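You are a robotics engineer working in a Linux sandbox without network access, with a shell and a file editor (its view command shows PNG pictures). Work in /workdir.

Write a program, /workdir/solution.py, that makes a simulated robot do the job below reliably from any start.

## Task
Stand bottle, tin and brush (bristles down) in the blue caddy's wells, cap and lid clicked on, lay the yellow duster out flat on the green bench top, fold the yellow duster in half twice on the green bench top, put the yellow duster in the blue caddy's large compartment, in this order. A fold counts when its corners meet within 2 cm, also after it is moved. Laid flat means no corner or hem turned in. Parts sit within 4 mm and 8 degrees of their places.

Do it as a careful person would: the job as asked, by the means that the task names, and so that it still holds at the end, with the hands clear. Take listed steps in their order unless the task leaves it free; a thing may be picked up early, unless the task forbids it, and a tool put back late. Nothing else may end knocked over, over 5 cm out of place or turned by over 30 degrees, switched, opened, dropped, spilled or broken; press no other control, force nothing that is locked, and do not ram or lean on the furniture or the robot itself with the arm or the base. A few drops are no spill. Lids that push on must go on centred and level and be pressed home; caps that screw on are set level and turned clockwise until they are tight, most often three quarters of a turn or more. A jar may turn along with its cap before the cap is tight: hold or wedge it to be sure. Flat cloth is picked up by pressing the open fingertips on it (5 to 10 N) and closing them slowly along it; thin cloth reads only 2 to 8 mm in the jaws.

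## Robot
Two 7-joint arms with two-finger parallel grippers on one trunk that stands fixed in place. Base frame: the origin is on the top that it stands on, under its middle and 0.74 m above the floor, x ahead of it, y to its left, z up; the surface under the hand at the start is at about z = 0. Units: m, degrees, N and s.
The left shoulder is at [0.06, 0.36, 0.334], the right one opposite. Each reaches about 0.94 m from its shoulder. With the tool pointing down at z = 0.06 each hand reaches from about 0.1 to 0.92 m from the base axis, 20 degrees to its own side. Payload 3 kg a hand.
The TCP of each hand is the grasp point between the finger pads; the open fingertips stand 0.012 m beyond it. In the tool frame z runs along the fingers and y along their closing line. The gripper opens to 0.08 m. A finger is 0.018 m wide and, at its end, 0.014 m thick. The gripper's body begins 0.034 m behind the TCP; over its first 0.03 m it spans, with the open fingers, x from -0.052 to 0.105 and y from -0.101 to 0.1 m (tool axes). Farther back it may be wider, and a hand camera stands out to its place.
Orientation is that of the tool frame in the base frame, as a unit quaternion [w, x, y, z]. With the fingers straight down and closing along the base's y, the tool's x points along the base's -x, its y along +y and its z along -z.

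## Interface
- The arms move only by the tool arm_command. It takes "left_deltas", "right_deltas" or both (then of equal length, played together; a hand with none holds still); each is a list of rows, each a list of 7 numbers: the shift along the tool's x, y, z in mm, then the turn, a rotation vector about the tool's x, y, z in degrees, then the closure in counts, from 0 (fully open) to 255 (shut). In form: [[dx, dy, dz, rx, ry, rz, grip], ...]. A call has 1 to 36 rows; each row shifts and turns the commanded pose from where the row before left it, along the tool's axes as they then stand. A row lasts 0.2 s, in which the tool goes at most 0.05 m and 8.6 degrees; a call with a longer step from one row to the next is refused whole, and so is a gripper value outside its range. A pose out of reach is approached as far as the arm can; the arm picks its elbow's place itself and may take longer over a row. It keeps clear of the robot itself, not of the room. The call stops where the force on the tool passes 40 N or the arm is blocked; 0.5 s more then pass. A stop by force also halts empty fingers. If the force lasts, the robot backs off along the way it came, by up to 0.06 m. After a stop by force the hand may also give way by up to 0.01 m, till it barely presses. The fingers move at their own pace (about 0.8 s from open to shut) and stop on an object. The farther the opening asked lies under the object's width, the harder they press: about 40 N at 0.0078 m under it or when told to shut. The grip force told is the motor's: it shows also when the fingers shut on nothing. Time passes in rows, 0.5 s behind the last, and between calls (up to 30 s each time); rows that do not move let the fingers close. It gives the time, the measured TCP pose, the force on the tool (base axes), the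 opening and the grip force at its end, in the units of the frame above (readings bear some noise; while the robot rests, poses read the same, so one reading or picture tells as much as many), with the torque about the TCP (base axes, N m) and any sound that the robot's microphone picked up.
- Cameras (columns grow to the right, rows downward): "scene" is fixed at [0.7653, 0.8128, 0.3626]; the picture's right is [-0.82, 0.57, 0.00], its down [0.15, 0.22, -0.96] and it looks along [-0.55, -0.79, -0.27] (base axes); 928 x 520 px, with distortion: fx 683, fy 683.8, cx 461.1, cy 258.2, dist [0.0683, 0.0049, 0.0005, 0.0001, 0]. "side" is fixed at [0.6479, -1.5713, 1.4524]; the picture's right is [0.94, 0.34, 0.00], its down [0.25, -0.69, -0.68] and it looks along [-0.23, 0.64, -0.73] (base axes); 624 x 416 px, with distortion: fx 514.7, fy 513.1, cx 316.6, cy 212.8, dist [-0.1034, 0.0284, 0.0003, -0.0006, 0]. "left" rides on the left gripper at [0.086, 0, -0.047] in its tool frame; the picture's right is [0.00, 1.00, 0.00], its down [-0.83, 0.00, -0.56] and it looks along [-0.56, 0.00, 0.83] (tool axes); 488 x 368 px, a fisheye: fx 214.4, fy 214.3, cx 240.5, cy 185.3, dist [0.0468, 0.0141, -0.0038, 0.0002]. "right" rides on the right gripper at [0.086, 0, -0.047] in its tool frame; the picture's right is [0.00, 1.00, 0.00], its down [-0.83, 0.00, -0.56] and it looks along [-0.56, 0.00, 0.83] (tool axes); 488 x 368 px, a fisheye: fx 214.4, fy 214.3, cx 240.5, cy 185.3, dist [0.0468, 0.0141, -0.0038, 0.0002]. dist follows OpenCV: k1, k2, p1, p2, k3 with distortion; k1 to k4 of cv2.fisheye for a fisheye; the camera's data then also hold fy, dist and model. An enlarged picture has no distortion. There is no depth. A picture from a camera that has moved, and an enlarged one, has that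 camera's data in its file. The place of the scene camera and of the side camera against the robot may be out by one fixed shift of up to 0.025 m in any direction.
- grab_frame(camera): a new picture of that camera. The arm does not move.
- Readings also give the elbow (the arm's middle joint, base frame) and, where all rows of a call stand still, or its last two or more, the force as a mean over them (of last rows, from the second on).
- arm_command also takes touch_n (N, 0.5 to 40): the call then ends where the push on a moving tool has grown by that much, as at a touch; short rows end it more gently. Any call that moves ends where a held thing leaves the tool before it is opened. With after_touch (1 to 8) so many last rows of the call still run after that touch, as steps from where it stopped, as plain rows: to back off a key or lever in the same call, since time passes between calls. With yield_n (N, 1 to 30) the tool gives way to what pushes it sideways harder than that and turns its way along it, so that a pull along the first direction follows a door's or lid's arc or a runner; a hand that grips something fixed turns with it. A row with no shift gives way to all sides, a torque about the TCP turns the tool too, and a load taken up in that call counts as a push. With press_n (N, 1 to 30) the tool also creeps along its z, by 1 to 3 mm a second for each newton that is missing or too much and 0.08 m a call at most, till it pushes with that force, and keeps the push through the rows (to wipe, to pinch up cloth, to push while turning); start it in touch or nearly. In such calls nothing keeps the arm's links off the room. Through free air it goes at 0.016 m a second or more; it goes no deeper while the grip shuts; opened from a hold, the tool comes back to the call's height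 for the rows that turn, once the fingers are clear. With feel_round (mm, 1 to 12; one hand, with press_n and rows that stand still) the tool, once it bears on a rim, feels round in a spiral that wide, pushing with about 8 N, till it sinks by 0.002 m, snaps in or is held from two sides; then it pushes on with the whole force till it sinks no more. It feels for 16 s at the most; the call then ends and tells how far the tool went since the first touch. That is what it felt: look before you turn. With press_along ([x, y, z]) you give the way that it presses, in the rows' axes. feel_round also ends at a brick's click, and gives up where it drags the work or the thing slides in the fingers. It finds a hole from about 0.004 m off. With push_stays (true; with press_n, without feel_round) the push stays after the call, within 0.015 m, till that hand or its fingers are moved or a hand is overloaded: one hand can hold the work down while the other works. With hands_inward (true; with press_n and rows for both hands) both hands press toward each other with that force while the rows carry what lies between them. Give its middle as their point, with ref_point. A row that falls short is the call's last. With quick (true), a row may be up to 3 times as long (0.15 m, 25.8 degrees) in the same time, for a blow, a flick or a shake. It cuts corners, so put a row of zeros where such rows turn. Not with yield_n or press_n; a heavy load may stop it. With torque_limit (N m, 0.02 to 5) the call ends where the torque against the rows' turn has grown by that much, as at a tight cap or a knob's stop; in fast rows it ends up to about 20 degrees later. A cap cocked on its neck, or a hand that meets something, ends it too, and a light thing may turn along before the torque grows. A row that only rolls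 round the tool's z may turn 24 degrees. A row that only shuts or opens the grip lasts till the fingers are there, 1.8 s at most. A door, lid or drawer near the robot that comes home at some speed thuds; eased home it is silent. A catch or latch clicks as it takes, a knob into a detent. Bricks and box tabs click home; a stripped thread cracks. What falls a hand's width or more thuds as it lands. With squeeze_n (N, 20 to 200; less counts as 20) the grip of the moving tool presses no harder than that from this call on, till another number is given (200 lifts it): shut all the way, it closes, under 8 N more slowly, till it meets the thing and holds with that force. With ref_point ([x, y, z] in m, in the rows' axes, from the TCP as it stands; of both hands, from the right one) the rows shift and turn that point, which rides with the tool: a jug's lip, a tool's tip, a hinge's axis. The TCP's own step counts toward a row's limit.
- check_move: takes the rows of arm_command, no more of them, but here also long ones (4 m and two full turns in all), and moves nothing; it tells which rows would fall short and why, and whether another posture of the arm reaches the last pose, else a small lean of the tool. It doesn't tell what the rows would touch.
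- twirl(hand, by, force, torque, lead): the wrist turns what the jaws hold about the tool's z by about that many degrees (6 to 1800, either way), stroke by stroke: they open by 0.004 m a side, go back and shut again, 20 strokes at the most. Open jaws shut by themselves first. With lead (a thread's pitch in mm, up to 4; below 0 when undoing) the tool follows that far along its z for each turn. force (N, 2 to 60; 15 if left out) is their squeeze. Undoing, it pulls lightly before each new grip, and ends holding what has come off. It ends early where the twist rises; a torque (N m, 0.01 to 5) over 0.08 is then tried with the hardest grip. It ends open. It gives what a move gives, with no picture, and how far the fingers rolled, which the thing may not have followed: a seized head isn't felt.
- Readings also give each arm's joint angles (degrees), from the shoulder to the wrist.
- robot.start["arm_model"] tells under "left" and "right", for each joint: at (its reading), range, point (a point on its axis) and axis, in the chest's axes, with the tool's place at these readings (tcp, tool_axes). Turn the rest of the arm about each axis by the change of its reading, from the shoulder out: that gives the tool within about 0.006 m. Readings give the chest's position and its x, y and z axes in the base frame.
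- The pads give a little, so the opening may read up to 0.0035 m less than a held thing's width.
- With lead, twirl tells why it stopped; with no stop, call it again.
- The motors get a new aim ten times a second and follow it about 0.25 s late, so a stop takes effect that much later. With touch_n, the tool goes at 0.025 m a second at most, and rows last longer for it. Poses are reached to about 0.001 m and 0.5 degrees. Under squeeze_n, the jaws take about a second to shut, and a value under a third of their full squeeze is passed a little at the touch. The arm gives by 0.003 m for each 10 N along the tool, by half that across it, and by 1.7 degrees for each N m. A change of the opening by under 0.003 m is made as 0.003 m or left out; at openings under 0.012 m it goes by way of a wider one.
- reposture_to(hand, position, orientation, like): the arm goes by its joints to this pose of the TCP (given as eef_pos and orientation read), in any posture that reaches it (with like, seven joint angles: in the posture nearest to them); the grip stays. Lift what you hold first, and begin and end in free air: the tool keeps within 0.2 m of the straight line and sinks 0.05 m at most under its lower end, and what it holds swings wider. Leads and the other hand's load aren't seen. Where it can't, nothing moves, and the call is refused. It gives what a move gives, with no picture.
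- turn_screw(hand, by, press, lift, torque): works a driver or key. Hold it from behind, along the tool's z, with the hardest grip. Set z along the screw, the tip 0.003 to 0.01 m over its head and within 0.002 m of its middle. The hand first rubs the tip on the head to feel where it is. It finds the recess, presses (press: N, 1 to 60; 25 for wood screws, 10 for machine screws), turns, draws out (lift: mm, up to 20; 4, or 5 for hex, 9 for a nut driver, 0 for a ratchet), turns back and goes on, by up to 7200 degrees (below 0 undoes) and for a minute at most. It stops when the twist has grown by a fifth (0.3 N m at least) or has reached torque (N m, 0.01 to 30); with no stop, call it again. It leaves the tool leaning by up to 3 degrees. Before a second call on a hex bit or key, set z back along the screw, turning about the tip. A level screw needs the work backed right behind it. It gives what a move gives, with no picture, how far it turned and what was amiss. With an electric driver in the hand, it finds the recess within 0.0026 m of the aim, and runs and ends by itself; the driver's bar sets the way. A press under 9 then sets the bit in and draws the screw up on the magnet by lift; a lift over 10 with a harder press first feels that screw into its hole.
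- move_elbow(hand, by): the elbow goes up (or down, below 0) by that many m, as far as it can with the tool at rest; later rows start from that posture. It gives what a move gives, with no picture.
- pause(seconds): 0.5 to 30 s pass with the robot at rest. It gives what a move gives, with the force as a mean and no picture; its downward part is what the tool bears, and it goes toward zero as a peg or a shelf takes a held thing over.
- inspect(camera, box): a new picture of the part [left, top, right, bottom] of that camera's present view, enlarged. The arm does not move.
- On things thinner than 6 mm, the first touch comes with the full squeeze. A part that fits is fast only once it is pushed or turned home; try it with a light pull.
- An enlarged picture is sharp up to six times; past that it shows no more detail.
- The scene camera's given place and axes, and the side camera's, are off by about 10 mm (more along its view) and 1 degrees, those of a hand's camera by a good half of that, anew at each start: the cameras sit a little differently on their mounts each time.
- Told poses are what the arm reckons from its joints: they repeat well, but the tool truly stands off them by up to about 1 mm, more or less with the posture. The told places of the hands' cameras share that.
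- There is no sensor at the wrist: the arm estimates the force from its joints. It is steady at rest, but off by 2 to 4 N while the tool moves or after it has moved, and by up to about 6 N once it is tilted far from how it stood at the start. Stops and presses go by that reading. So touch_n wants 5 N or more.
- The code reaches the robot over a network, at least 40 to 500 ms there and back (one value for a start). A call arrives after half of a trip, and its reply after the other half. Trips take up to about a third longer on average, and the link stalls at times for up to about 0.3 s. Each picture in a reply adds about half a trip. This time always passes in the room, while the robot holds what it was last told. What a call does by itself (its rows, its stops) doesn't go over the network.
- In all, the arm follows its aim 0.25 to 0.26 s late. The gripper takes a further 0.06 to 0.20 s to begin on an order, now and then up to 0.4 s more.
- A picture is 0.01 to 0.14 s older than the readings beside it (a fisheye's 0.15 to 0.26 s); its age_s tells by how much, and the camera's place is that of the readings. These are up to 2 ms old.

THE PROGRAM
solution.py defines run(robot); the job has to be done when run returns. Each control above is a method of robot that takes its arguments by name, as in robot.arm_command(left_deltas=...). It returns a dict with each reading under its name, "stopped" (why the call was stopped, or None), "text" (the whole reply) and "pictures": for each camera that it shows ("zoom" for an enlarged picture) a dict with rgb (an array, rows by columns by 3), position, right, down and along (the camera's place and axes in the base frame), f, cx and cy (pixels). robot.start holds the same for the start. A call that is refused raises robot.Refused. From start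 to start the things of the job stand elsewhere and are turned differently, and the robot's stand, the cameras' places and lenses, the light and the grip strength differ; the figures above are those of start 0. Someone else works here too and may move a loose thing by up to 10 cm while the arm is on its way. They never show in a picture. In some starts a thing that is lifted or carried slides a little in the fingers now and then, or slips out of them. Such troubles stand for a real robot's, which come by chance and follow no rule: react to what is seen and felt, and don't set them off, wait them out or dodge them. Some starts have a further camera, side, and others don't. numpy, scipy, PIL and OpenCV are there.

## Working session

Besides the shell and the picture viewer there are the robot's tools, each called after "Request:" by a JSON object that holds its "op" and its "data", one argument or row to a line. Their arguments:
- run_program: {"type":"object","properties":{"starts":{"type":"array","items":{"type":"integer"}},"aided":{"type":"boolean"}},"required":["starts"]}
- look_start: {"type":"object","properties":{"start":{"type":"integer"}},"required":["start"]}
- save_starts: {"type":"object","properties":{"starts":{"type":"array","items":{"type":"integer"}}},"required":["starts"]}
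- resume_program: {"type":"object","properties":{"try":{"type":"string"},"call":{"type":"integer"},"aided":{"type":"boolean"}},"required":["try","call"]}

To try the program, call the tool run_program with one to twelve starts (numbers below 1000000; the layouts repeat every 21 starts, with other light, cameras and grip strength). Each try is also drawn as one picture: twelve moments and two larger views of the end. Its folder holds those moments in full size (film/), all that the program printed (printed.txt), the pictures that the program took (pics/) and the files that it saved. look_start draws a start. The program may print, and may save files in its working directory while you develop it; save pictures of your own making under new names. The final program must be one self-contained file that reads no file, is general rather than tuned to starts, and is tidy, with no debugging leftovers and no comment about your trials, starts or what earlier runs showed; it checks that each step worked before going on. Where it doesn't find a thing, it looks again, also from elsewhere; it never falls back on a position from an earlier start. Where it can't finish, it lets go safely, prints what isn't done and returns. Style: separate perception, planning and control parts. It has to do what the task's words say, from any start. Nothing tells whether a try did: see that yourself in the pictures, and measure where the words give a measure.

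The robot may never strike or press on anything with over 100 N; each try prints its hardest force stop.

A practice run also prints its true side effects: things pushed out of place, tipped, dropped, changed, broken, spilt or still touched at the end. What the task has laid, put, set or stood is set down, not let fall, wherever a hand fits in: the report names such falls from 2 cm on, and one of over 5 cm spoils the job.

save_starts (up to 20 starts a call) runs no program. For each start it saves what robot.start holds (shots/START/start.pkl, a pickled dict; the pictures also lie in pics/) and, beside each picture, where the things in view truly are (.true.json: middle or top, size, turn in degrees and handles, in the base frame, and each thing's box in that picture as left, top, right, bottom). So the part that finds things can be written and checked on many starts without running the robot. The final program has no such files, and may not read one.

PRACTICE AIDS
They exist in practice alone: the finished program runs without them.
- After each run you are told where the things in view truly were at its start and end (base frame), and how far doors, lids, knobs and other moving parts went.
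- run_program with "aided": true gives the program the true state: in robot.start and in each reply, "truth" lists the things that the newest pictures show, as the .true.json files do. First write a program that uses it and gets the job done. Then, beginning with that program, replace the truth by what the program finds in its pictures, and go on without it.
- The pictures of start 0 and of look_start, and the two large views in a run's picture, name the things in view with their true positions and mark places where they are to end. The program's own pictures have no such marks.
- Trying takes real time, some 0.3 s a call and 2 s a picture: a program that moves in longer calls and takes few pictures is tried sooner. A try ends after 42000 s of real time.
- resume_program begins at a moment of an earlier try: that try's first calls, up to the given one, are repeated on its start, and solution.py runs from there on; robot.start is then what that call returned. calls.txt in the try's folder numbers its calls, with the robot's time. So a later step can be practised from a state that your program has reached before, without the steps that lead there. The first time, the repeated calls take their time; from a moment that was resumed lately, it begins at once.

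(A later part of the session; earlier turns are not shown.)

```bash
cd /workdir && cat src/f_fold.py src/d_control.py
```

```text
class Folder:
    """Lays the duster out, folds it twice and puts it in the caddy."""
    ASIDE = Pose(0.10, 0.54, 0.22, -35)

    def __init__(self, station):
        self.station, self.arms, self.eye, self.scene = station, station.arms, station.eye, station.scene
        self.lays = plan_lays(self.scene.caddy)
        self.outline, self.led = None, np.zeros(2)

    # ---- looking

    def stand_back(self, near):
        """Takes the left hand aside and the right hand's camera over a point, with both elbows up."""
        poses = {'left': self.ASIDE, 'right': self.eye.over(*near, 0.40, min(135, self.scene.easy_yaw(np.append(near, 0))))}
        paths = {}
        for hand, pose in poses.items():
            here = self.arms.pose(hand)
            paths[hand] = [here if here.z > 0.1 else here.shifted(*-0.03 * heading(here.yaw)).but(z=0.12), pose]
        arrived = self.arms.move(paths, FAST, rest=2)
        for hand, pose in poses.items():
            if not (arrived and self.arms.elbow_is_up(hand)):
                self.arms.swing_out(hand, pose, 10)

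    def look(self, z=0.002, near=None):
        """Sights the duster from above.  Returns the four sides that fit it best."""
        if near is None:
            near = self.lays.spot if self.outline is None else middle_of(self.outline)
        for attempt in range(3):
            self.stand_back(near)
            pictures = chain([self.eye.look()], self.station.lookouts())
            self.outline = next((outline for outline in (duster_outline(picture, z) for picture in pictures)
                                 if outline is not None), None)
            if self.outline is None:
                break
            middle = middle_of(self.outline)
            if length(middle - near) < 0.10 or attempt == 2:
                radius = length(self.outline - middle).max() + 0.015
                close = duster_outline(self.eye.zoom(np.append(middle, z), radius), z)
                self.outline = self.outline if close is None else close
                return fit_quad(self.outline)
            near = middle
        raise Stuck('the duster was not found')

    # ---- the moves that the steps are made of

    def approach(self, grips):
        """The hands' paths to just above their grips, each coming from its own side."""
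        return {hand: [grip.shifted(*-0.05 * heading(grip.yaw)).but(z=0.14), grip.but(z=0.06)]
                for hand, grip in grips.items()}

    def reach(self, grips):
        """Brings the hands over their grips; False if they can't get there or the duster has moved."""
        return (grips is not None and self.arms.move(self.approach(grips), FAST, rest=1)
                and not duster_is_gone(self.eye.look(), self.outline))

    def take(self, grips, force=7, **options):
        """Pinches the duster; where that fails the hands are drawn clear again."""
        return self.reach(grips) and (self.arms.move(grips, GENTLE) and self.arms.pinch(list(grips), force, **options)
                                      or self.let_go(list(grips)))

    def held(self, hands):
        return {hand: self.arms.pose(hand) for hand in hands}

    def let_go(self, hands):
        """Opens the jaws a little and draws the hands back along their fingers."""
        poses = {hand: self.arms.pose(hand).but(gap=0.034) for hand in hands}
        self.arms.move({hand: [pose, pose.shifted(*-0.045 * pose.axes[:, 2])] for hand, pose in poses.items()}, GENTLE)
        return False

    def lay_down(self, hands, spacing, lay):
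        """Hangs the held cloth, lays it along the bench and lets go.  False if it slipped on the way."""
        up, down = laying_paths(self.scene, self.held(hands), spacing, lay)
        rising, sinking = (BRISK, STEADY) if lay.profile is WHOLE else (STEADY, GENTLE)
        whole = self.arms.move(up, rising, rest=2) and self.arms.move(down, sinking)
        if not whole:
            self.set_down(hands)
        whole = whole and self.arms.hold_cloth(hands)
        self.let_go(hands)
        self.led = heading(lay.way)
        return whole

    def set_down(self, hands):
        """Lowers whatever the hands still hold, drawing it out across the middle of the work space."""
        poses = self.held(hands)
        middle, spot = np.mean([pose.point for pose in poses.values()], axis=0), self.lays.spot
        shift = spot + (0, min(0.4 * middle[2], 0.12) * np.sign(spot[1] - middle[1])) - middle[:2]
        self.arms.move({hand: pose.shifted(*shift).but(z=0.03) for hand, pose in poses.items()}, STEADY)

    def slide(self, strokes):
        """Presses shut fingertips on the cloth and shifts each by its stroke."""
        paths = self.approach({hand: tip for hand, (tip, _) in strokes.items()})
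        if self.arms.move(paths, FAST, rest=1):
            for hand, (tip, stroke) in strokes.items():
                drawn = [tip.shifted(*share * stroke, -0.0042) for share in (0, 0, 0.25, 0.5, 0.75, 1, 1)]
                paths[hand] = [tip.shifted(dz=0.003), *drawn, drawn[-1].but(z=0.04)]
            self.arms.move(paths, STEADY)

    # ---- the steps

    def spread(self, lay):
        """Hangs the duster by two corners and lays it down."""
        for grips, spacing in spreading_grips(self.scene, self.outline, self.led):
            if self.arms.can_move({hand: path + [grips[hand]] for hand, path in self.approach(grips).items()}):
                return self.take(grips) and self.lay_down(list(grips), spacing, lay)
        return False

    def lay_out(self):
        """Spreads the duster till it lies flat and square.  Returns its sides."""
        spreads, strokes = 0, 0
        for _ in range(16):
            quad = self.look()
            flat = is_flat(quad) and lies_handy(quad, self.lays.spot)
            if flat and (abs(skew(quad)) < 0.007 or strokes > 3):
                return quad
            if flat:
                self.slide(squaring_strokes(self.scene, quad))
            elif is_spread(quad) and spreads > 1 and strokes == 0:
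                self.slide(smoothing_strokes(self.scene, quad, self.led))
            else:
                spreads += self.spread(self.lays.spreads[spreads % 2])
                strokes = -1
            strokes += 1
        raise Stuck('the duster could not be laid flat')

    def fold_once(self, quad):
        """Lifts the duster by the middles of two hems, so that it hangs in half, and lays it down."""
        return self.take(crease_grips(self.scene, quad, self.lays.fold.way)) and self.lay_down(HANDS, None, self.lays.fold)

    def fold_again(self):
        """Carries one end of the once folded duster over to the other."""
        for _ in range(3):
            quad = self.look(0.004)
            if not is_folded(quad, 1):
                break
            near, far = np.array(side_toward(quad, 0)), np.array(side_toward(quad, 180)[::-1])
            along = unit((far - near).sum(axis=0))
            if not self.take(end_grips(self.scene, self.outline, near, along), 9, sweep=along):
                continue
            held, far_end = self.held(HANDS), strip_end(self.outline, far, along)
            if not self.lift_end(held, folding_paths(held, far_end), along):
                continue
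            outline = duster_outline(self.eye.zoom(np.append(far.mean(axis=0), 0.003), 0.11), 0.003)
            paths = folding_paths(held, far_end if outline is None else strip_end(outline, far, along))
            whole = self.arms.move({hand: path[-2:] for hand, path in paths.items()}, STEADY) and self.arms.hold_cloth(HANDS)
            self.arms.move({hand: ironing_path(pose, along) for hand, pose in self.held(HANDS).items()}, GENTLE)
            return whole
        return False

    def lift_end(self, held, paths, along):
        """Takes the gathered end most of the way over, or lays it back if a layer stays behind."""
        lifted = self.arms.move({hand: path[:2] for hand, path in paths.items()}, GENTLE, rest=2)
        behind = paths['right'][1].point[:2] - 0.03 * along
        if lifted and self.arms.hold_cloth(HANDS) and not cloth_lies_at(self.eye.look(), behind, 0.012):
            if self.arms.move({hand: path[2:-2] for hand, path in paths.items()}, STEADY, rest=2):
                return True
        self.arms.move({hand: pose.shifted(*-0.01 * along).but(z=0.025) for hand, pose in held.items()}, GENTLE)
        self.arms.move({hand: ironing_path(pose, -along) for hand, pose in self.held(HANDS).items()}, GENTLE)
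        return False

    def stow(self):
        """Draws the twice folded duster into the caddy by its last crease."""
        quad = self.look(0.009)
        for _ in range(3):
            if not is_folded(quad, 2):
                break
            self.station.update_caddy(self.eye.look())
            if in_compartment(self.outline, self.scene.caddy):
                return True
            grips, inward = bundle_grip(self.scene, self.outline, quad)
            if self.take(grips, 8, sweep=inward):
                self.arms.move({'right': stowing_path(self.arms.pose('right'), self.scene.caddy)}, GENTLE)
                self.let_go(['right'])
                quad = self.look(0.012, self.scene.caddy.carry([*COMPARTMENT, 0])[:2])
            else:
                quad = self.look(0.009)
        return False

    def put_away(self):
        for _ in range(6):
            if self.fold_once(self.lay_out()) and self.fold_again() and self.stow():
                return
        raise Stuck('the duster could not be folded and put in the caddy')
# ======================================================================================
# Control
# ======================================================================================

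ROW_TIME = 0.2
Pace = namedtuple('Pace', 'speed spin quick')        # m/s, degrees/s, whether rows are quick ones
FAST, BRISK = Pace(0.40, 90, True), Pace(0.23, 41, False)
STEADY, GENTLE, SLOW = Pace(0.14, 41, False), Pace(0.10, 30, False), Pace(0.025, 10, False)


class Arms:
    """Moves the hands through lists of poses and keeps the newest readings."""

    def __init__(self, robot):
        self.robot = robot
        self.state = robot.start
        self.model = robot.start['arm_model']
        self.chest = np.array(robot.start['chest position'])
        self.aim = {hand: Pose(0, 0, 0, 45, gap=self.gap(hand)) for hand in HANDS}
        self.sounds = ''

    def gap(self, hand):
        return self.state[hand + '_finger_gap']

    def force(self, hand):
        return TO_BENCH @ self.state[hand + '_contact_force']

    def shoulder(self, hand):
        return TO_BENCH @ (self.chest + self.model[hand]['point'][0])

    def elbow_is_up(self, hand):
        return self.state[hand + '_elbow'][2] > 0.58

    def pose(self, hand):
        w, x, y, z = self.state[hand + '_orientation']
        axes = TO_BENCH @ Rotation.from_quat([x, y, z, w]).as_matrix() @ FINGERS_DOWN
        yaw, roll, pitch = Rotation.from_matrix(axes).as_euler('ZXY', degrees=True)
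        aim = self.aim[hand]
        return Pose(*TO_BENCH @ self.state[hand + '_eef_pos'], wrap(yaw, aim.yaw), pitch, -roll, aim.gap)

    def rows(self, paths, pace):
        """Rows that lead each hand through its poses, the hands reaching them together."""
        paths = {hand: np.array([self.pose(hand), *(path if isinstance(path, list) else [path])])
                 for hand, path in paths.items()}
        spans = np.array([np.diff(path, axis=0) for path in paths.values()])
        times = np.maximum(length(spans[..., :3]) / pace.speed, np.abs(spans[..., 3:6]).sum(axis=-1) / pace.spin)
        counts = np.maximum(np.ceil(times.max(axis=0) / ROW_TIME - 1e-6), 1).astype(int)
        rows = {hand: [] for hand in paths}
        for hand, path in paths.items():
            for start, end, count in zip(path, path[1:], counts):
                poses = [Pose(*values) for values in np.linspace(start, end, count + 1)]
                for a, b in zip(poses, poses[1:]):
                    shift = 1000 * (b.point - a.point) @ a.axes
                    spin = Rotation.from_matrix(a.axes.T @ b.axes).as_rotvec(degrees=True)
                    rows[hand].append(np.round([*shift, *spin, 255 * np.clip(1 - end[6] / 0.08, 0, 1)], 4).tolist())
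        return rows

    def play(self, rows, **options):
        """Plays rows; False if they were cut short."""
        for first in range(0, len(next(iter(rows.values()))), 36):
            self.note(self.robot.arm_command(**{hand + '_deltas': rows[hand][first:first + 36] for hand in rows},
                                             **options))
            if self.state['stopped'] or any('out of reach' in key for key in self.state):
                return False
        return True

    def note(self, reply):
        self.state = reply
        self.sounds += str(reply.get('heard', ''))

    def move(self, paths, pace=BRISK, rest=0, **options):
        """Leads hands through poses and lets them rest for so many rows; False if stopped."""
        rows = self.rows(paths, pace)
        for hand, path in paths.items():
            rows[hand] += [[0, 0, 0, 0, 0, 0, rows[hand][-1][6]]] * rest
            self.aim[hand] = path[-1] if isinstance(path, list) else path
        return self.play(rows, **(dict(quick=True) if pace.quick else {}), **options)

    def can_move(self, paths):
        rows = self.rows(paths, Pace(0.5, 100, True))
        reply = self.robot.check_move(**{hand + '_deltas': rows[hand][:36] for hand in rows})
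        return 'fall short' not in reply['text']

    def grip(self, hand, gap):
        self.move({hand: self.pose(hand).but(gap=gap)})

    def press(self, hand, force, rows, **options):
        """Presses straight down, however the hand leans."""
        pose = self.pose(hand)
        return self.move({hand: pose}, rest=rows - 1, press_n=force, press_along=(-UP @ pose.axes).tolist(), **options)

    def pinch(self, hands, force, sweep=(0.0, 0.0)):
        """Presses the open fingertips on cloth and closes them along it; with `sweep`, one finger stays
        where it is while the other closes that way.  False if a hand got nothing."""
        paths, sweep = {}, np.array(sweep)
        for hand in hands:
            pose = self.pose(hand)
            gaps = np.linspace(pose.gap, 0.015, int(max(self.aim[hand].gap for hand in hands) / 0.009) + 1)
            paths[hand] = [pose] * 3 + [pose.but(gap=gap).shifted(*(pose.gap - gap) / 2 * sweep).shifted(0.0003 * (i % 2))
                                        for i, gap in enumerate(gaps)][1:]
        self.move(paths, press_n=force)
        self.move({hand: self.pose(hand).but(gap=0.0).shifted(*0.005 * sweep, 0.001) for hand in hands})
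        return all(self.gap(hand) < 0.014 for hand in hands) and self.hold_cloth(hands)

    def hold_cloth(self, hands):
        return all(self.gap(hand) > 0.0008 for hand in hands)

    def swing(self, hand, pose, joints):
        """Goes to a pose by the joints, into the posture nearest to the given one."""
        x, y, z, w = Rotation.from_matrix(TO_BENCH.T @ pose.axes).as_quat()
        try:
            self.note(self.robot.reposture_to(hand=hand, position=(pose.point @ TO_BENCH).tolist(),
                                              orientation=[w, x, y, z], like=[float(q) for q in joints]))
        except self.robot.Refused:
            return False
        self.aim[hand] = pose.but(gap=self.aim[hand].gap)
        return not self.state['stopped']

    def swing_out(self, hand, pose, elbow=30):
        """Goes to a pose with the elbow swung outward, away from the post between the arms."""
        side = 1 if hand == 'right' else -1
        toward = bearing(pose.point - self.shoulder(hand))
        wrist = side * (toward - pose.yaw) + 0.4 * elbow
        return self.swing(hand, pose, [side * (toward - 45) - elbow, 20, elbow, 130, -0.7 * elbow, 40, wrist])


class Eye:
    """The right hand's camera."""

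    def __init__(self, robot, arms):
        self.robot, self.arms = robot, arms
        self.mount, self.cast = np.zeros(6), np.zeros(2)
        self.lens = Picture(robot.start['pictures']['right'], self.mount)
        pose = arms.pose('right')
        self.offset, self.attitude = (self.lens.origin - pose.point) @ pose.axes, pose.axes.T @ self.lens.axes

    def over(self, u, v, z, yaw, pitch=20.0):
        """The hand's pose that puts the camera at a point."""
        return Pose(*(np.array([u, v, z]) - Pose(0, 0, 0, yaw, pitch).axes @ self.offset), yaw, pitch)

    def look(self):
        return Picture(self.robot.grab_frame(camera='right')['pictures']['right'], self.mount, self.cast)

    def zoom(self, point, radius):
        """An enlarged picture of a ball about a point."""
        pose = self.arms.pose('right')
        self.lens.told_origin, self.lens.told_axes = pose.point + pose.axes @ self.offset, pose.axes @ self.attitude
        self.lens.remount(self.mount)
        size = np.array(self.lens.rgb.shape[1::-1])
        half = np.clip(np.arctan(radius / length(point - self.lens.origin)) * self.lens.focal[0], 30, 150)
        middle = np.clip(self.lens.project(np.array(point)), half, size - half)
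        box = [int(x) for x in (*(middle - half), *(middle + half))]
        return Picture(self.robot.inspect(camera='right', box=box)['pictures']['zoom'], self.mount, self.cast)
```

```bash
cd /workdir && cat src/e_job.py src/b_see.py
```

```text
# ======================================================================================
# The job
# ======================================================================================

class Stuck(Exception):
    """A step that can't be finished."""


class Station:
    """The robot at its bench: finds things and keeps track of them."""
    PARKED = Pose(-0.125, 0.75, 0.293, 0, 5), (45, -40, -70, 135, -45, 70, -45)
    LOOKOUTS = ((0.40, 0.20, 0.42, 100), (0.12, 0.20, 0.36, 150), (0.62, 0.10, 0.42, 60), (0.50, -0.10, 0.42, 20))

    def __init__(self, robot):
        self.arms = Arms(robot)
        self.eye = Eye(robot, self.arms)
        self.scene = Scene({hand: self.arms.shoulder(hand) for hand in HANDS})

    @property
    def here(self):
        return self.arms.pose('right')

    def go(self, path, pace=BRISK, **options):
        return self.arms.move({'right': path}, pace, **options)

    def rise(self, z=0.16):
        return self.here.z > z - 0.01 or self.go(self.here.but(z=z), FAST)

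    def travel(self, pose):
        """Takes the empty right hand to a pose in free air."""
        self.rise()
        path = [pose.but(z=max(pose.z, 0.16)), pose]
        return self.go(path, FAST, rest=1) or (self.arms.swing_out('right', path[0]) and self.go(pose, rest=1))

    def stage(self, point, anew=False):
        """Puts the hand short of a point, in an easy posture and with the point in the camera's view."""
        yaw = self.scene.easy_yaw(point)
        u, v = point[:2] - (0.12 if point[0] < 0.15 else 0.0) * heading(yaw)
        self.rise()
        if anew or length(self.here.point[:2] - (u, v)) > 0.2:
            self.arms.swing_out('right', Pose(u, max(v, 0.2) if u < 0.15 else v, 0.17, yaw, -15), 35)

    def lookouts(self):
        for lookout in self.LOOKOUTS:
            if self.travel(self.eye.over(*lookout)):
                yield self.eye.look()

    def get_ready(self):
        """Clears the left arm away, finds the caddy and calibrates the hand's camera on it."""
        self.arms.swing('left', *self.PARKED)
        for overview in self.lookouts():
            self.eye.cast = overview.cast = bench_tint(overview)
            caddy = find_caddy(overview)
            if caddy is None:
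                continue
            well, pictures = seat_of('tin', caddy).point + 0.016 * UP, [overview]
            for turn_by in (-90, 0, 90):
                self.travel(Pose(well[0], well[1], 0.16, self.scene.easy_yaw(well) + turn_by, -8))
                pictures += [self.eye.look(), self.eye.zoom(well, 0.11)]
            self.eye.mount, self.scene.caddy, misfit = calibrate(pictures, caddy)
            if misfit < 0.0005:
                self.scene.parts = see_parts(overview, PARTS, self.scene.caddy)
                self.note_heap(overview)
                return
        raise Stuck('the caddy was not found')

    def note_heap(self, picture):
        outline = duster_outline(picture, 0.01)
        if outline is not None:
            middle = middle_of(outline)
            self.scene.duster = np.vstack([np.insert(middle + share * (outline - middle), 2, z, axis=1)
                                           for share, z in ((1.0, 0.03), (0.7, 0.07))])

    def update_caddy(self, picture):
        """Follows the caddy in a picture; False if it is no longer about where it was."""
        caddy = track_caddy(picture, self.scene.caddy)
        if caddy is None:
            rough = find_caddy(picture)
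            caddy = rough and track_caddy(picture, rough)
        if caddy is not None:
            for name, place in self.scene.parts.items():
                if in_caddy(place.point, self.scene.caddy):
                    point = caddy.carry((place.point - self.scene.caddy.point) @ self.scene.caddy.axes)
                    self.scene.parts[name] = Place(*point, place.yaw + caddy.yaw - self.scene.caddy.yaw, *place[4:])
            self.scene.caddy = caddy
        return caddy is not None

    def see(self, name, picture):
        """Notes a part's place from a picture; False if it doesn't show."""
        seen = see_parts(picture, [name], self.scene.caddy)
        self.scene.parts.update(seen)
        return bool(seen)

    def search(self, name):
        """Looks for a part, first from where the hand is and then all over the bench."""
        if self.see(name, self.eye.look()):
            return
        for picture in self.lookouts():
            self.update_caddy(picture)
            if self.see(name, picture):
                return
        raise Stuck(f'the {name} was not found')


class Packer:
    """Stands the parts in the caddy and clicks the cap and the lid on."""

    def __init__(self, station):
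        self.station, self.arms, self.eye, self.scene = station, station.arms, station.eye, station.scene
        self.go = station.go

    def pack(self, name):
        for _ in range(6):
            if name not in self.scene.parts:
                self.station.search(name)
            grasp = self.approach(name)
            if grasp and self.pick(name, grasp) and self.seat(name, grasp) and self.is_seated(name):
                return
        raise Stuck(f'the {name} could not be put in its place')

    def hover(self, name, grasp):
        top = self.scene.parts[name].carry(PARTS[name].hull)[:, 2].max()
        return grasp.but(z=top + 0.045)

    def approach(self, name):
        """Brings the hand over a part and sights it from there.  Returns the grasp, or None."""
        for attempt in range(3):
            self.station.stage(self.scene.parts[name].point, anew=attempt == 1)
            self.station.see(name, self.eye.look())
            grasp = next((grasp for grasp in islice(grasps(name, self.scene), 6 * (attempt + 1)) if self.arms.can_move(
                {'right': [grasp.but(z=0.15), self.hover(name, grasp), grasp]})), None)
            if grasp is None:
                continue
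            hover = self.hover(name, grasp)
            self.go([hover.but(z=max(hover.z + 0.02, 0.12)), hover], rest=1)
            if not self.station.see(name, self.eye.zoom(grasp.point - 0.01 * UP, 0.07)):
                break
            place = self.scene.parts[name]
            if place.upright and length((place.point - grasp.point)[:2]) < 0.02:
                yaw = wrap(place.yaw, grasp.yaw, 180) if name == 'brush' else grasp.yaw
                return grasp.but(u=place.u, v=place.v, z=place.z + PARTS[name].grip, yaw=yaw)
        del self.scene.parts[name]
        self.station.rise()
        return None

    def holds(self, name):
        return -0.005 < self.arms.gap('right') - PARTS[name].width < 0.003

    def pick(self, name, grasp):
        shut = grasp.but(gap=0.0)
        if (self.go([grasp.but(z=self.station.here.z), grasp], STEADY)
                and self.go([shut, shut.shifted(dz=0.012)], STEADY) and self.holds(name)):
            return True
        return self.let_go(name)

    def let_go(self, name, lost=True):
        """Opens the jaws and lifts the hand clear."""
        here = self.station.here.but(gap=min(0.08, PARTS[name].width + 0.012))
        self.go([here, here.but(z=max(here.z + 0.06, 0.16))], rest=1)
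        if lost:
            self.scene.parts.pop(name, None)
        return False

    def carry(self, name, grasp, target, height):
        """Carries the held part until its foot is at a height over a target.  Returns the pose that sets it there."""
        hold = hold_of(grasp, self.scene.parts[name])
        options = settings(name, self.scene, grasp, target)[:3]
        for lift in (0.0, 0.04, 0.1):
            for setting in options:
                above = setting.shifted(dz=height - target.z)
                route = carry_route(name, self.scene, hold, self.station.here, above)
                route = [pose.shifted(dz=lift) for pose in route[:-1]] + route[-1:]
                if self.arms.can_move({'right': route + [setting]}):
                    return setting if self.go(route, STEADY, rest=1) and self.holds(name) else None
        return None

    def seat(self, name, grasp):
        """Carries the held part to its seat, puts it in and lets go."""
        part = PARTS[name]
        setting = self.carry(name, grasp, seat_of(name, self.scene.caddy), part.mouth + 0.022)
        for nudge in (0.0, 0.0025, -0.0025):
            if setting is None or not self.holds(name):
                return self.let_go(name)
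            before = seat_of(name, self.scene.caddy)
            self.station.update_caddy(self.eye.look())
            seat = seat_of(name, self.scene.caddy)
            setting = setting.but(u=seat.u, v=seat.v, yaw=setting.yaw + seat.yaw - before.yaw, gap=0.0)
            aim = setting.shifted(*nudge * heading(setting.yaw))
            self.arms.sounds = ''
            self.go([aim.but(z=self.station.here.z), aim.shifted(dz=part.mouth - part.seat + 0.008)], STEADY)
            self.go(aim.shifted(dz=-0.004), SLOW, touch_n=8)
            if part.host:
                for force in (15, 28):
                    if 'snap' not in self.arms.sounds and self.station.here.z < aim.z + 0.014:
                        self.arms.press('right', force, 5)
            if self.station.here.z < aim.z + 0.009:
                self.scene.parts[name] = seat
                self.let_go(name, lost=False)
                return True
            self.go(aim.shifted(dz=part.mouth - part.seat + 0.022), rest=1)
        return self.put_by(name, grasp)

    def put_by(self, name, grasp):
        """Stands the held part on the bare bench, to be taken afresh."""
        spot = free_spots(self.scene, self.station.here.point, name)[0]
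        setting = self.carry(name, grasp, Place(*spot, self.scene.caddy.yaw), 0.012)
        if setting:
            self.go(setting.but(gap=0.0).shifted(dz=-0.004), SLOW, touch_n=6)
        return self.let_go(name)

    def is_seated(self, name):
        self.station.update_caddy(self.eye.look())
        seat = seat_of(name, self.scene.caddy)
        del self.scene.parts[name]
        if not (self.station.see(name, self.eye.zoom(seat.point + 0.03 * UP, 0.07))
                or self.station.see(name, self.eye.look())):
            return False
        return self.scene.parts[name].upright and length(self.scene.parts[name].point - seat.point) < 0.004


# ======================================================================================
# Perception
# ======================================================================================

class Picture:
    """A hand camera's picture and its place.  `mount` is the error of the told place:
    a shift and a rotation vector in the camera's own axes."""

    def __init__(self, data, mount, cast=(0.0, 0.0)):
        self.rgb = cv2.GaussianBlur(np.asarray(data['rgb'], np.float32), (0, 0), 0.9)
        self.told_origin = TO_BENCH @ data['position']
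        self.told_axes = TO_BENCH @ np.column_stack([data['right'], data['down'], data['along']])
        self.focal = np.array([data['f'], data.get('fy', data['f'])])
        self.centre = np.array([data['cx'], data['cy']])
        self.bend = np.array([*data['dist'][::-1], 1.0]) if data.get('model') == 'fisheye' else None
        self.cast = np.array(cast)
        self.remount(mount)

    def remount(self, mount):
        self.origin = self.told_origin + self.told_axes @ mount[:3]
        self.axes = self.told_axes @ Rotation.from_rotvec(mount[3:]).as_matrix()

    def project(self, points):
        local = (points - self.origin) @ self.axes
        flat, depth = local[..., :2], local[..., 2:]
        if self.bend is None:
            return self.centre + self.focal * flat / np.maximum(depth, 1e-4)
        angle = np.arctan2(length(flat)[..., None], depth)
        return self.centre + self.focal * unit(flat) * angle * np.polyval(self.bend, angle ** 2)

    def rays(self, pixels):
        flat = (pixels - self.centre) / self.focal
        if self.bend is None:
            return unit(np.column_stack([flat, np.ones(len(flat))])) @ self.axes.T
        angles = np.linspace(0, 1.5, 300)
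        angle = np.interp(length(flat), angles * np.polyval(self.bend, angles ** 2), angles)
        return np.column_stack([unit(flat) * np.sin(angle)[:, None], np.cos(angle)]) @ self.axes.T

    def spot(self, pixels, z):
        """Where the rays of pixels meet a level plane."""
        rays = self.rays(pixels)
        return self.origin + rays * (z - self.origin[2]) / np.minimum(rays[:, 2:], -0.05)

    def pixel(self, point):
        """The size of a pixel at a point."""
        return length(point - self.origin) / self.focal[0]

    def shows(self, pixels):
        return ((pixels > 2) & (pixels < np.array(self.rgb.shape[1::-1]) - 3)).all(axis=-1)

    def sample(self, pixels):
        pixels = np.clip(pixels, -9999, 9999).astype(np.float32)
        return cv2.remap(self.rgb, pixels[..., 0], pixels[..., 1], cv2.INTER_LINEAR)

    def top_view(self, area, z, cell):
        """The picture laid on a level plane: rows run along v, columns along u."""
        u, v = np.meshgrid(np.arange(area[0], area[1], cell), np.arange(area[2], area[3], cell))
        return self.sample(self.project(np.dstack([u, v, np.full_like(u, z)])))

    def mask(self, colour, rgb=None):
        rgb = self.rgb if rgb is None else rgb
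        red, blue = np.moveaxis(tint(rgb) - self.cast, -1, 0)
        mask = COLOURS[colour](red, blue)
        if colour == 'cream':                # glare bleaches it
            mask |= (rgb[..., :2].min(axis=-1) > 240) & (rgb[..., 2] < rgb[..., 1] - 9)
        return mask.astype(np.uint8)


def tint(rgb):
    """Log of red and of blue over green, which shade hardly changes."""
    logs = np.log(rgb + 6.0)
    return logs[..., [0, 2]] - logs[..., [1]]


# Tints relative to that of the green bench top, which takes the camera's colour cast out.
COLOURS = {
    'green': lambda red, blue: (np.abs(red) < 0.15) & (np.abs(blue) < 0.12),
    'blue': lambda red, blue: (blue > 0.28) & (red < 0.2),
    'teal': lambda red, blue: (blue - red > 0.13) & (blue > 0.07) & (blue < 0.31) & (blue - red > 1.6 * blue - 0.15),
    'red': lambda red, blue: (red > 0.55) & (blue > 0.0),
    'wood': lambda red, blue: (red > 0.38) & (red < 0.8) & (blue > -0.38) & (blue < -0.05),
    'cream': lambda red, blue: (red > 0.26) & (red < 0.43) & (blue > -0.09) & (blue < 0.055),
    'yellow': lambda red, blue: (red > 0.28) & (red < 0.75) & (blue < -0.22),
}


def bench_tint(picture):
    """The commonest greenish tint on the bench top."""
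    tints = tint(picture.top_view(BENCH, 0.0, 0.005)).reshape(-1, 2)
    return np.median(tints[(tints[:, 0] < -0.1) & (tints[:, 1] < 0.0)], axis=0)


def blobs(mask, smallest):
    mask = cv2.morphologyEx(mask, cv2.MORPH_OPEN, np.ones((3, 3), np.uint8))
    contours, _ = cv2.findContours(mask, cv2.RETR_EXTERNAL, cv2.CHAIN_APPROX_NONE)
    contours = sorted(contours, key=cv2.contourArea, reverse=True)
    return [c[:, 0].astype(float) for c in contours if cv2.contourArea(c) >= smallest]


def solve(residuals, start, tolerance, rounds=3):
< truncated lines 321-327 >
...hts[:, None], now * weights, rcond=1e-6)[0]
    return values


# ---- the caddy, which also serves to calibrate the camera's mount

def caddy_edges():
    """Points on the caddy's edges, their level outward normals, and whether they are on a well."""
    def box(half, count):
        ends = corners(*half, 0.0)
        share = np.linspace(0.12, 0.88, count)[:, None]
        sides = [(a, b) for a, b in zip(ends, np.roll(ends, -1, axis=0))]
        return (np.vstack([a + share * (b - a) for a, b in sides]),
                np.repeat([unit(a + b) for a, b in sides], count, axis=0))

    def circle(radius):
        return ring(radius, 0.0, 48), ring(1.0, 0.0, 48)

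    rims = [(box(CADDY_HALF, 24), (0, 0, 0.0228), 1, False)]
    for name, outer, inner, z in (('bottle', circle(0.0240), circle(0.0175), 0.0261),
                                  ('tin', circle(0.0299), circle(0.0246), 0.0179)):
        rims += [(outer, (*PARTS[name].well, z), 1, True), (inner, (*PARTS[name].well, z), -1, True)]
    rims.append((box((0.0356, 0.0116), 8), (*PARTS['brush'].well, 0.0183), -1, True))
    return (np.vstack([points + middle for (points, _), middle, _, _ in rims]),
            np.vstack([side * normals for (_, normals), _, side, _ in rims]),
            np.concatenate([np.full(len(points), well) for (points, _), _, _, well in rims]))


CADDY_POINTS, CADDY_NORMALS, CADDY_ON_WELL = caddy_edges()


def find_caddy(picture):
    """The caddy's rough place, from its blue outline and the dark wells at one end."""
    cell = 0.002
    for outline in blobs(picture.mask('blue', picture.top_view(BENCH, CADDY_RIM, cell)), 0.03 / cell ** 2):
        middle, size, angle = cv2.minAreaRect((outline * cell + BENCH[::2]).astype(np.float32))
        if np.abs(np.sort(size) / 2 - CADDY_HALF).max() < 0.018:
            yaw = angle if size[0] < size[1] else angle + 90
            places = [Place(*middle, 0.0, wrap(yaw + flip)) for flip in (0, 180)]
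            return min(places, key=lambda place: picture.mask('blue', picture.sample(
                picture.project(place.carry(CADDY_POINTS[CADDY_ON_WELL]))[None])).sum())
    return None


def match_caddy(picture, place, reach):
    """Looks for each caddy edge within reach of where it should be.  Returns the function
    that gives, for any place of the caddy, how far the edges that were found lie from it."""
    points, normals = place.carry(CADDY_POINTS), CADDY_NORMALS @ place.axes.T
    pixels = picture.project(points)
    along = unit(picture.project(points + 1e-4 * np.cross(normals, UP)) - pixels)
    across = along @ [[0, -1], [1, 0]]
    scale = ((picture.project(points + 1e-4 * normals) - pixels) * across).sum(axis=1) / 1e-4
    across, scale = across * np.sign(scale)[:, None], np.abs(scale)

    facing = (unit(picture.origin - points) * normals).sum(axis=1)
    to_green, to_blue, to_dark = (0, 0.7, -0.7), (-0.4, 0, 0.9), (-0.58, -0.58, -0.58)
    change = np.where(CADDY_ON_WELL[:, None], np.where(facing[:, None] < 0, to_blue, to_dark), to_green)
    share = np.linspace(-1, 1, 61)
    lines = pixels[:, None] + across[:, None] * (np.maximum(reach * scale, 2.5)[:, None] * share)[..., None]
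    rise = sum(picture.sample(lines + (side * along + 0.7 * across)[:, None])
               - picture.sample(lines + (side * along - 0.7 * across)[:, None]) for side in (-1.5, 0, 1.5)) / 3
    strength = (rise * change[:, None]).sum(axis=2)
    best = np.argmax(strength * np.exp(-0.5 * share ** 2), axis=1)
    rows = np.arange(len(best))
    found = ((strength[rows, best] > 2.5) & (np.abs(share[best]) < 0.95) & picture.shows(lines).all(axis=1)
             & ((facing < -0.1) | ((facing > 0.1) & CADDY_ON_WELL)))
    if reach > 0.004:
        found &= ~CADDY_ON_WELL
    edges, across = lines[rows, best][found], across[found]
    metres = picture.pixel(points[found])
    return lambda at: ((picture.project(at.carry(CADDY_POINTS[found])) - edges) * across).sum(axis=1) * metres


def calibrate(pictures, caddy):
    """Fits the camera's mount and the caddy's place to pictures from several sides."""
    values = np.array([0, 0, 0, 0, 0, 0, caddy.u, caddy.v, caddy.yaw])

    def apply(fit):
        for picture in pictures:
            picture.remount(fit[:6])
        return Place(fit[6], fit[7], 0.0, fit[8])

    for reach in (0.02, 0.01, 0.005, 0.002, 0.0015, 0.001):
        matches = [match_caddy(picture, apply(values), reach) for picture in pictures]

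        def residuals(fit):
            place = apply(fit)
            return np.concatenate([match(place) for match in matches] + [0.02 * fit[:3], 0.02 * fit[3:6]])
        values = solve(residuals, values, 0.3 * reach)
    return values[:6], apply(values), np.median(np.abs(residuals(values)))


def track_caddy(picture, caddy):
    """The caddy's place as this picture shows it, or None if it isn't about where it was."""
    best, most = None, 50
    for reaches in ((0.003, 0.002, 0.001), (0.015, 0.007, 0.003, 0.002, 0.001)):
        values = np.array(caddy[:4])
        for reach in reaches:
            match = match_caddy(picture, Place(*values), reach)
            values = solve(lambda fit: np.r_[match(Place(*fit)), 10 * fit[2], 0.0005 * (fit[3] - caddy.yaw)],
                           values, 0.15 * reach)
        place = Place(values[0], values[1], 0.0, values[3])
        misses = np.abs(match(place))
        hits = (misses < max(0.0003, 0.5 * picture.pixel(place.point))).sum()
        if hits > max(most, 0.55 * len(misses)):
            best, most = place, hits
    return best


# ---- the parts

Sighting = namedtuple('Sighting', 'place misfit')
DIRECTIONS = heading(np.arange(0, 360, 5))


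def patch_misfit(picture, outline, name):
    """Returns the function that gives, for any place of a part, how far each point of a blob's outline
    lies outside the part's coloured patch, and by how much the patch is wider than the blob."""
    rays = picture.rays(outline[::len(outline) // 60 + 1])
    sight = unit(rays.mean(axis=0))
    side = unit(np.cross(sight, picture.axes[:, 0]))
    frame = np.column_stack([side, np.cross(sight, side), sight])

    def spread(vectors):
        local = vectors @ frame
        return (local[:, :2] / local[:, 2:]) @ DIRECTIONS

    seen = spread(rays) + 1 / picture.focal[0]

    def misfit(place):
        patch = place.carry(PARTS[name].patch) - picture.origin
        extents, distance = spread(patch), length(patch.mean(axis=0))
        outside = (seen - extents.max(axis=0)).max(axis=1)
        wider = np.ptp(extents, axis=0) - np.ptp(seen, axis=0)
        if name == 'bottle':
            for end, outward in zip(np.split(np.arange(len(patch)), 2), (-1, 1)):
                if outward * patch[end[0]] @ place.axes[:, 2] < 0:
                    outside = np.maximum(outside, -(seen - extents[end].max(axis=0)).max(axis=1))
            facing = ((PARTS[name].patch * [1, 1, 0]) @ place.axes.T * patch).sum(axis=1) < 0
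            wider = np.ptp(extents[facing if facing.any() else slice(None)], axis=0) - np.ptp(seen, axis=0)
            wider -= np.clip(wider, 0, 0.004 / distance)
        return outside * distance, wider * distance

    return misfit


def fit_part(picture, outline, name, posture):
    """Fits a part, resting as `posture` says, to a blob: its place on the bench and its turn."""
    middle = posture.carry(PARTS[name].patch).mean(axis=0)
    if name == 'bottle':
        axis = posture.axes[:, 2]
        middle -= 0.012 * unit(np.cross(axis, np.cross(picture.rays(outline).mean(axis=0), axis)))
    spot = picture.spot(outline, middle[2]).mean(axis=0)
    place = posture._replace(u=posture.u + spot[0] - middle[0], v=posture.v + spot[1] - middle[1])
    free = ('u', 'v') if name != 'brush' and posture.upright else ('u', 'v', 'yaw')
    misfit = patch_misfit(picture, outline, name)
    values = [getattr(place, key) for key in free]
    for tolerance in (0.004, 0.0005):
        values = solve(lambda fit: misfit(place._replace(**dict(zip(free, fit))))[0], values, tolerance)
    place = place._replace(**dict(zip(free, values)))
    outside, wider = misfit(place)
    return Sighting(place, np.abs(outside).mean() + np.abs(wider).mean() / 4)


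def floor_under(picture, name, place, caddy):
    """The height of what a part rests on: the caddy's floor, the bare bench, or else the board."""
    if in_caddy(place.point, caddy):
        return CADDY_FLOOR
    hull = place.carry(PARTS[name].hull)
    foot = hull[hull[:, 2] < hull[:, 2].min() + 0.012]
    around = (foot + 0.006 * unit((foot - foot.mean(axis=0)) * [1, 1, 0])) * [1, 1, 0]
    outline = cv2.convexHull(picture.project(hull).astype(np.float32))
    pixels = [pixel for pixel in picture.project(around) if cv2.pointPolygonTest(outline, tuple(pixel), False) < 0]
    green = picture.mask('green', picture.sample(np.array([pixels]))).mean() if pixels else 1.0
    return 0.0 if green > 0.4 or in_caddy(place.point, caddy, 0.1) else BOARD_TOP


def explain_blob(picture, outline, name, caddy):
    """The likeliest way for a part to show as this blob: standing, in or on its well, or lying."""
    part, turns = PARTS[name], (0, 60, 120)

    def rest(posture):
        place = fit_part(picture, outline, name, posture).place
        floor = floor_under(picture, name, place, caddy)
        return fit_part(picture, outline, name, place._replace(z=posture.z + floor))

    fits = [rest(Place(0, 0, 0, yaw)) for yaw in (turns if name == 'brush' else turns[:1])]
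    if length(fits[0].place.point - seat_of(name, caddy).point) < 0.15:
        fits += [fit_part(picture, outline, name, Place(0, 0, z, caddy.yaw)) for z in (part.seat, part.mouth)]
    best = min(fits, key=lambda fit: fit.misfit)
    if name != 'lid' and best.misfit > 0.0003 + 0.5 * picture.pixel(best.place.point):
        on_side = dict(roll=90) if name == 'brush' else dict(tilt=90)
        lying = min((rest(Place(0, 0, part.width / 2, yaw, **on_side)) for yaw in turns), key=lambda fit: fit.misfit)
        return lying if 1.5 * lying.misfit < best.misfit else best
    return best


def see_parts(picture, names, caddy):
    """The places of those of the named parts that a picture shows."""
    seen = []
    for colour in {PARTS[name].colour for name in names}:
        rivals = [name for name in PARTS if PARTS[name].colour == colour]
        for outline in blobs(picture.mask(colour), 25):
            spot = picture.spot(outline, 0.03).mean(axis=0)
            pixel = picture.pixel(spot)
            size = 2 * cv2.minEnclosingCircle(outline.astype(np.float32))[1] * pixel
            if on_bench(spot) and 0.018 < size < 0.11 and picture.shows(outline).all():
                fits = {name: explain_blob(picture, outline, name, caddy) for name in rivals}
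                name = min(fits, key=lambda name: fits[name].misfit)
                if name in names and fits[name].misfit < 0.0012 + 0.6 * pixel:
                    seen.append((fits[name].misfit, name, fits[name].place))
    return {name: place for _, name, place in sorted(seen, reverse=True)}


# ---- the duster

Tip = namedtuple('Tip', 'point legs angle')             # legs: the outline's directions away from it
Quad = namedtuple('Quad', 'corners sides dent')         # dent: how far the outline strays from the sides


def duster_outline(picture, z):
    """The outline of the largest yellow blob on the bench, taken to lie at a height:
    anticlockwise, with a point to each millimetre."""
    for outline in blobs(picture.mask('yellow'), 150):
        points = picture.spot(outline, z)[::-1, :2]
        if on_bench(points.mean(axis=0)):
            points = (points + np.roll(points, 1, axis=0) + np.roll(points, -1, axis=0)) / 3
            points = points if cv2.contourArea(points.astype(np.float32), True) > 0 else points[::-1]
            way = np.cumsum(length(points - np.roll(points, 1, axis=0)))
            return np.column_stack([np.interp(np.arange(0, way[-1], 0.001), way, x, period=way[-1]) for x in points.T])
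    return None


def middle_of(outline):
    moments = cv2.moments((1000 * outline).astype(np.float32))
    return np.array([moments['m10'], moments['m01']]) / moments['m00'] / 1000


def find_tips(outline):
    """The outline's sharp outward corners."""
    def ahead(steps):
        return np.roll(outline, -steps, axis=0)

    legs = np.stack([unit(ahead(23) - ahead(6)), unit(ahead(-23) - ahead(-6))], axis=1)
    chords = unit(ahead(10) - outline), unit(ahead(-10) - outline)
    sharpness = np.where((left_of(chords[0]) * chords[1]).sum(axis=1) > 0, (chords[0] * chords[1]).sum(axis=1), -1)
    peaks = sharpness >= np.max([np.roll(sharpness, steps) for steps in range(-15, 16)], axis=0)
    angles = np.degrees(np.arccos(np.clip((legs[:, 0] * legs[:, 1]).sum(axis=1), -1, 1)))
    return [Tip(outline[i], legs[i], angles[i]) for i in np.flatnonzero(peaks & (sharpness > -0.65) & (angles < 112))]


def fit_quad(outline):
    """The outline's four outermost corners, anticlockwise from that toward -u and -v."""
    box = cv2.boxPoints(cv2.minAreaRect((1000 * outline).astype(np.float32)))
    along, across = unit(box[1] - box[0]), unit(box[2] - box[1])
    diagonals = np.array([-along - across, along - across, along + across, across - along])
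    ends = outline[np.argmax(outline @ diagonals.T, axis=0)]
    ends = np.roll(ends, -np.argmin(ends.sum(axis=1)), axis=0)
    frame = (1000 * ends).astype(np.float32)
    dent = max(abs(cv2.pointPolygonTest(frame, tuple(1000 * point), True)) for point in outline[::3]) / 1000
    return Quad(ends, length(np.roll(ends, -1, axis=0) - ends), dent)


def side_toward(quad, way):
    """The ends, anticlockwise, of the side that faces a bearing."""
    first = np.argmax(unit(np.roll(quad.corners, -1, axis=0) - quad.corners) @ left_of(heading(way)))
    return quad.corners[first], quad.corners[(first + 1) % 4]


def crossing(outline, point, inward):
    """Where a line through a point enters the outline, and where it leaves it."""
    aside = np.abs((outline - point) @ left_of(inward))
    depths = (outline - point)[aside < aside.min() + 0.01] @ inward
    return point + depths.min() * inward, point + depths.max() * inward


def duster_is_gone(picture, outline):
    """Whether bare bench now shows where the duster's border lay."""
    border = outline + 0.008 * left_of(unit(np.roll(outline, -5, axis=0) - np.roll(outline, 5, axis=0)))
    pixels = picture.project(np.column_stack([border, np.zeros(len(border))]))
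    colours = picture.sample(pixels[picture.shows(pixels)][None]) if picture.shows(pixels).any() else None
    return colours is not None and picture.mask('green', colours).sum() > 0.4 * picture.mask('yellow', colours).sum()


def cloth_lies_at(picture, point, radius):
    """Whether the duster covers much of a spot on the bench."""
    spot = np.vstack([ring(share * radius, 0.002, 16) for share in (0.3, 0.7, 1.0)]) + np.append(point, 0)
    return picture.mask('yellow', picture.sample(picture.project(spot)[None])).mean() > 0.3
```

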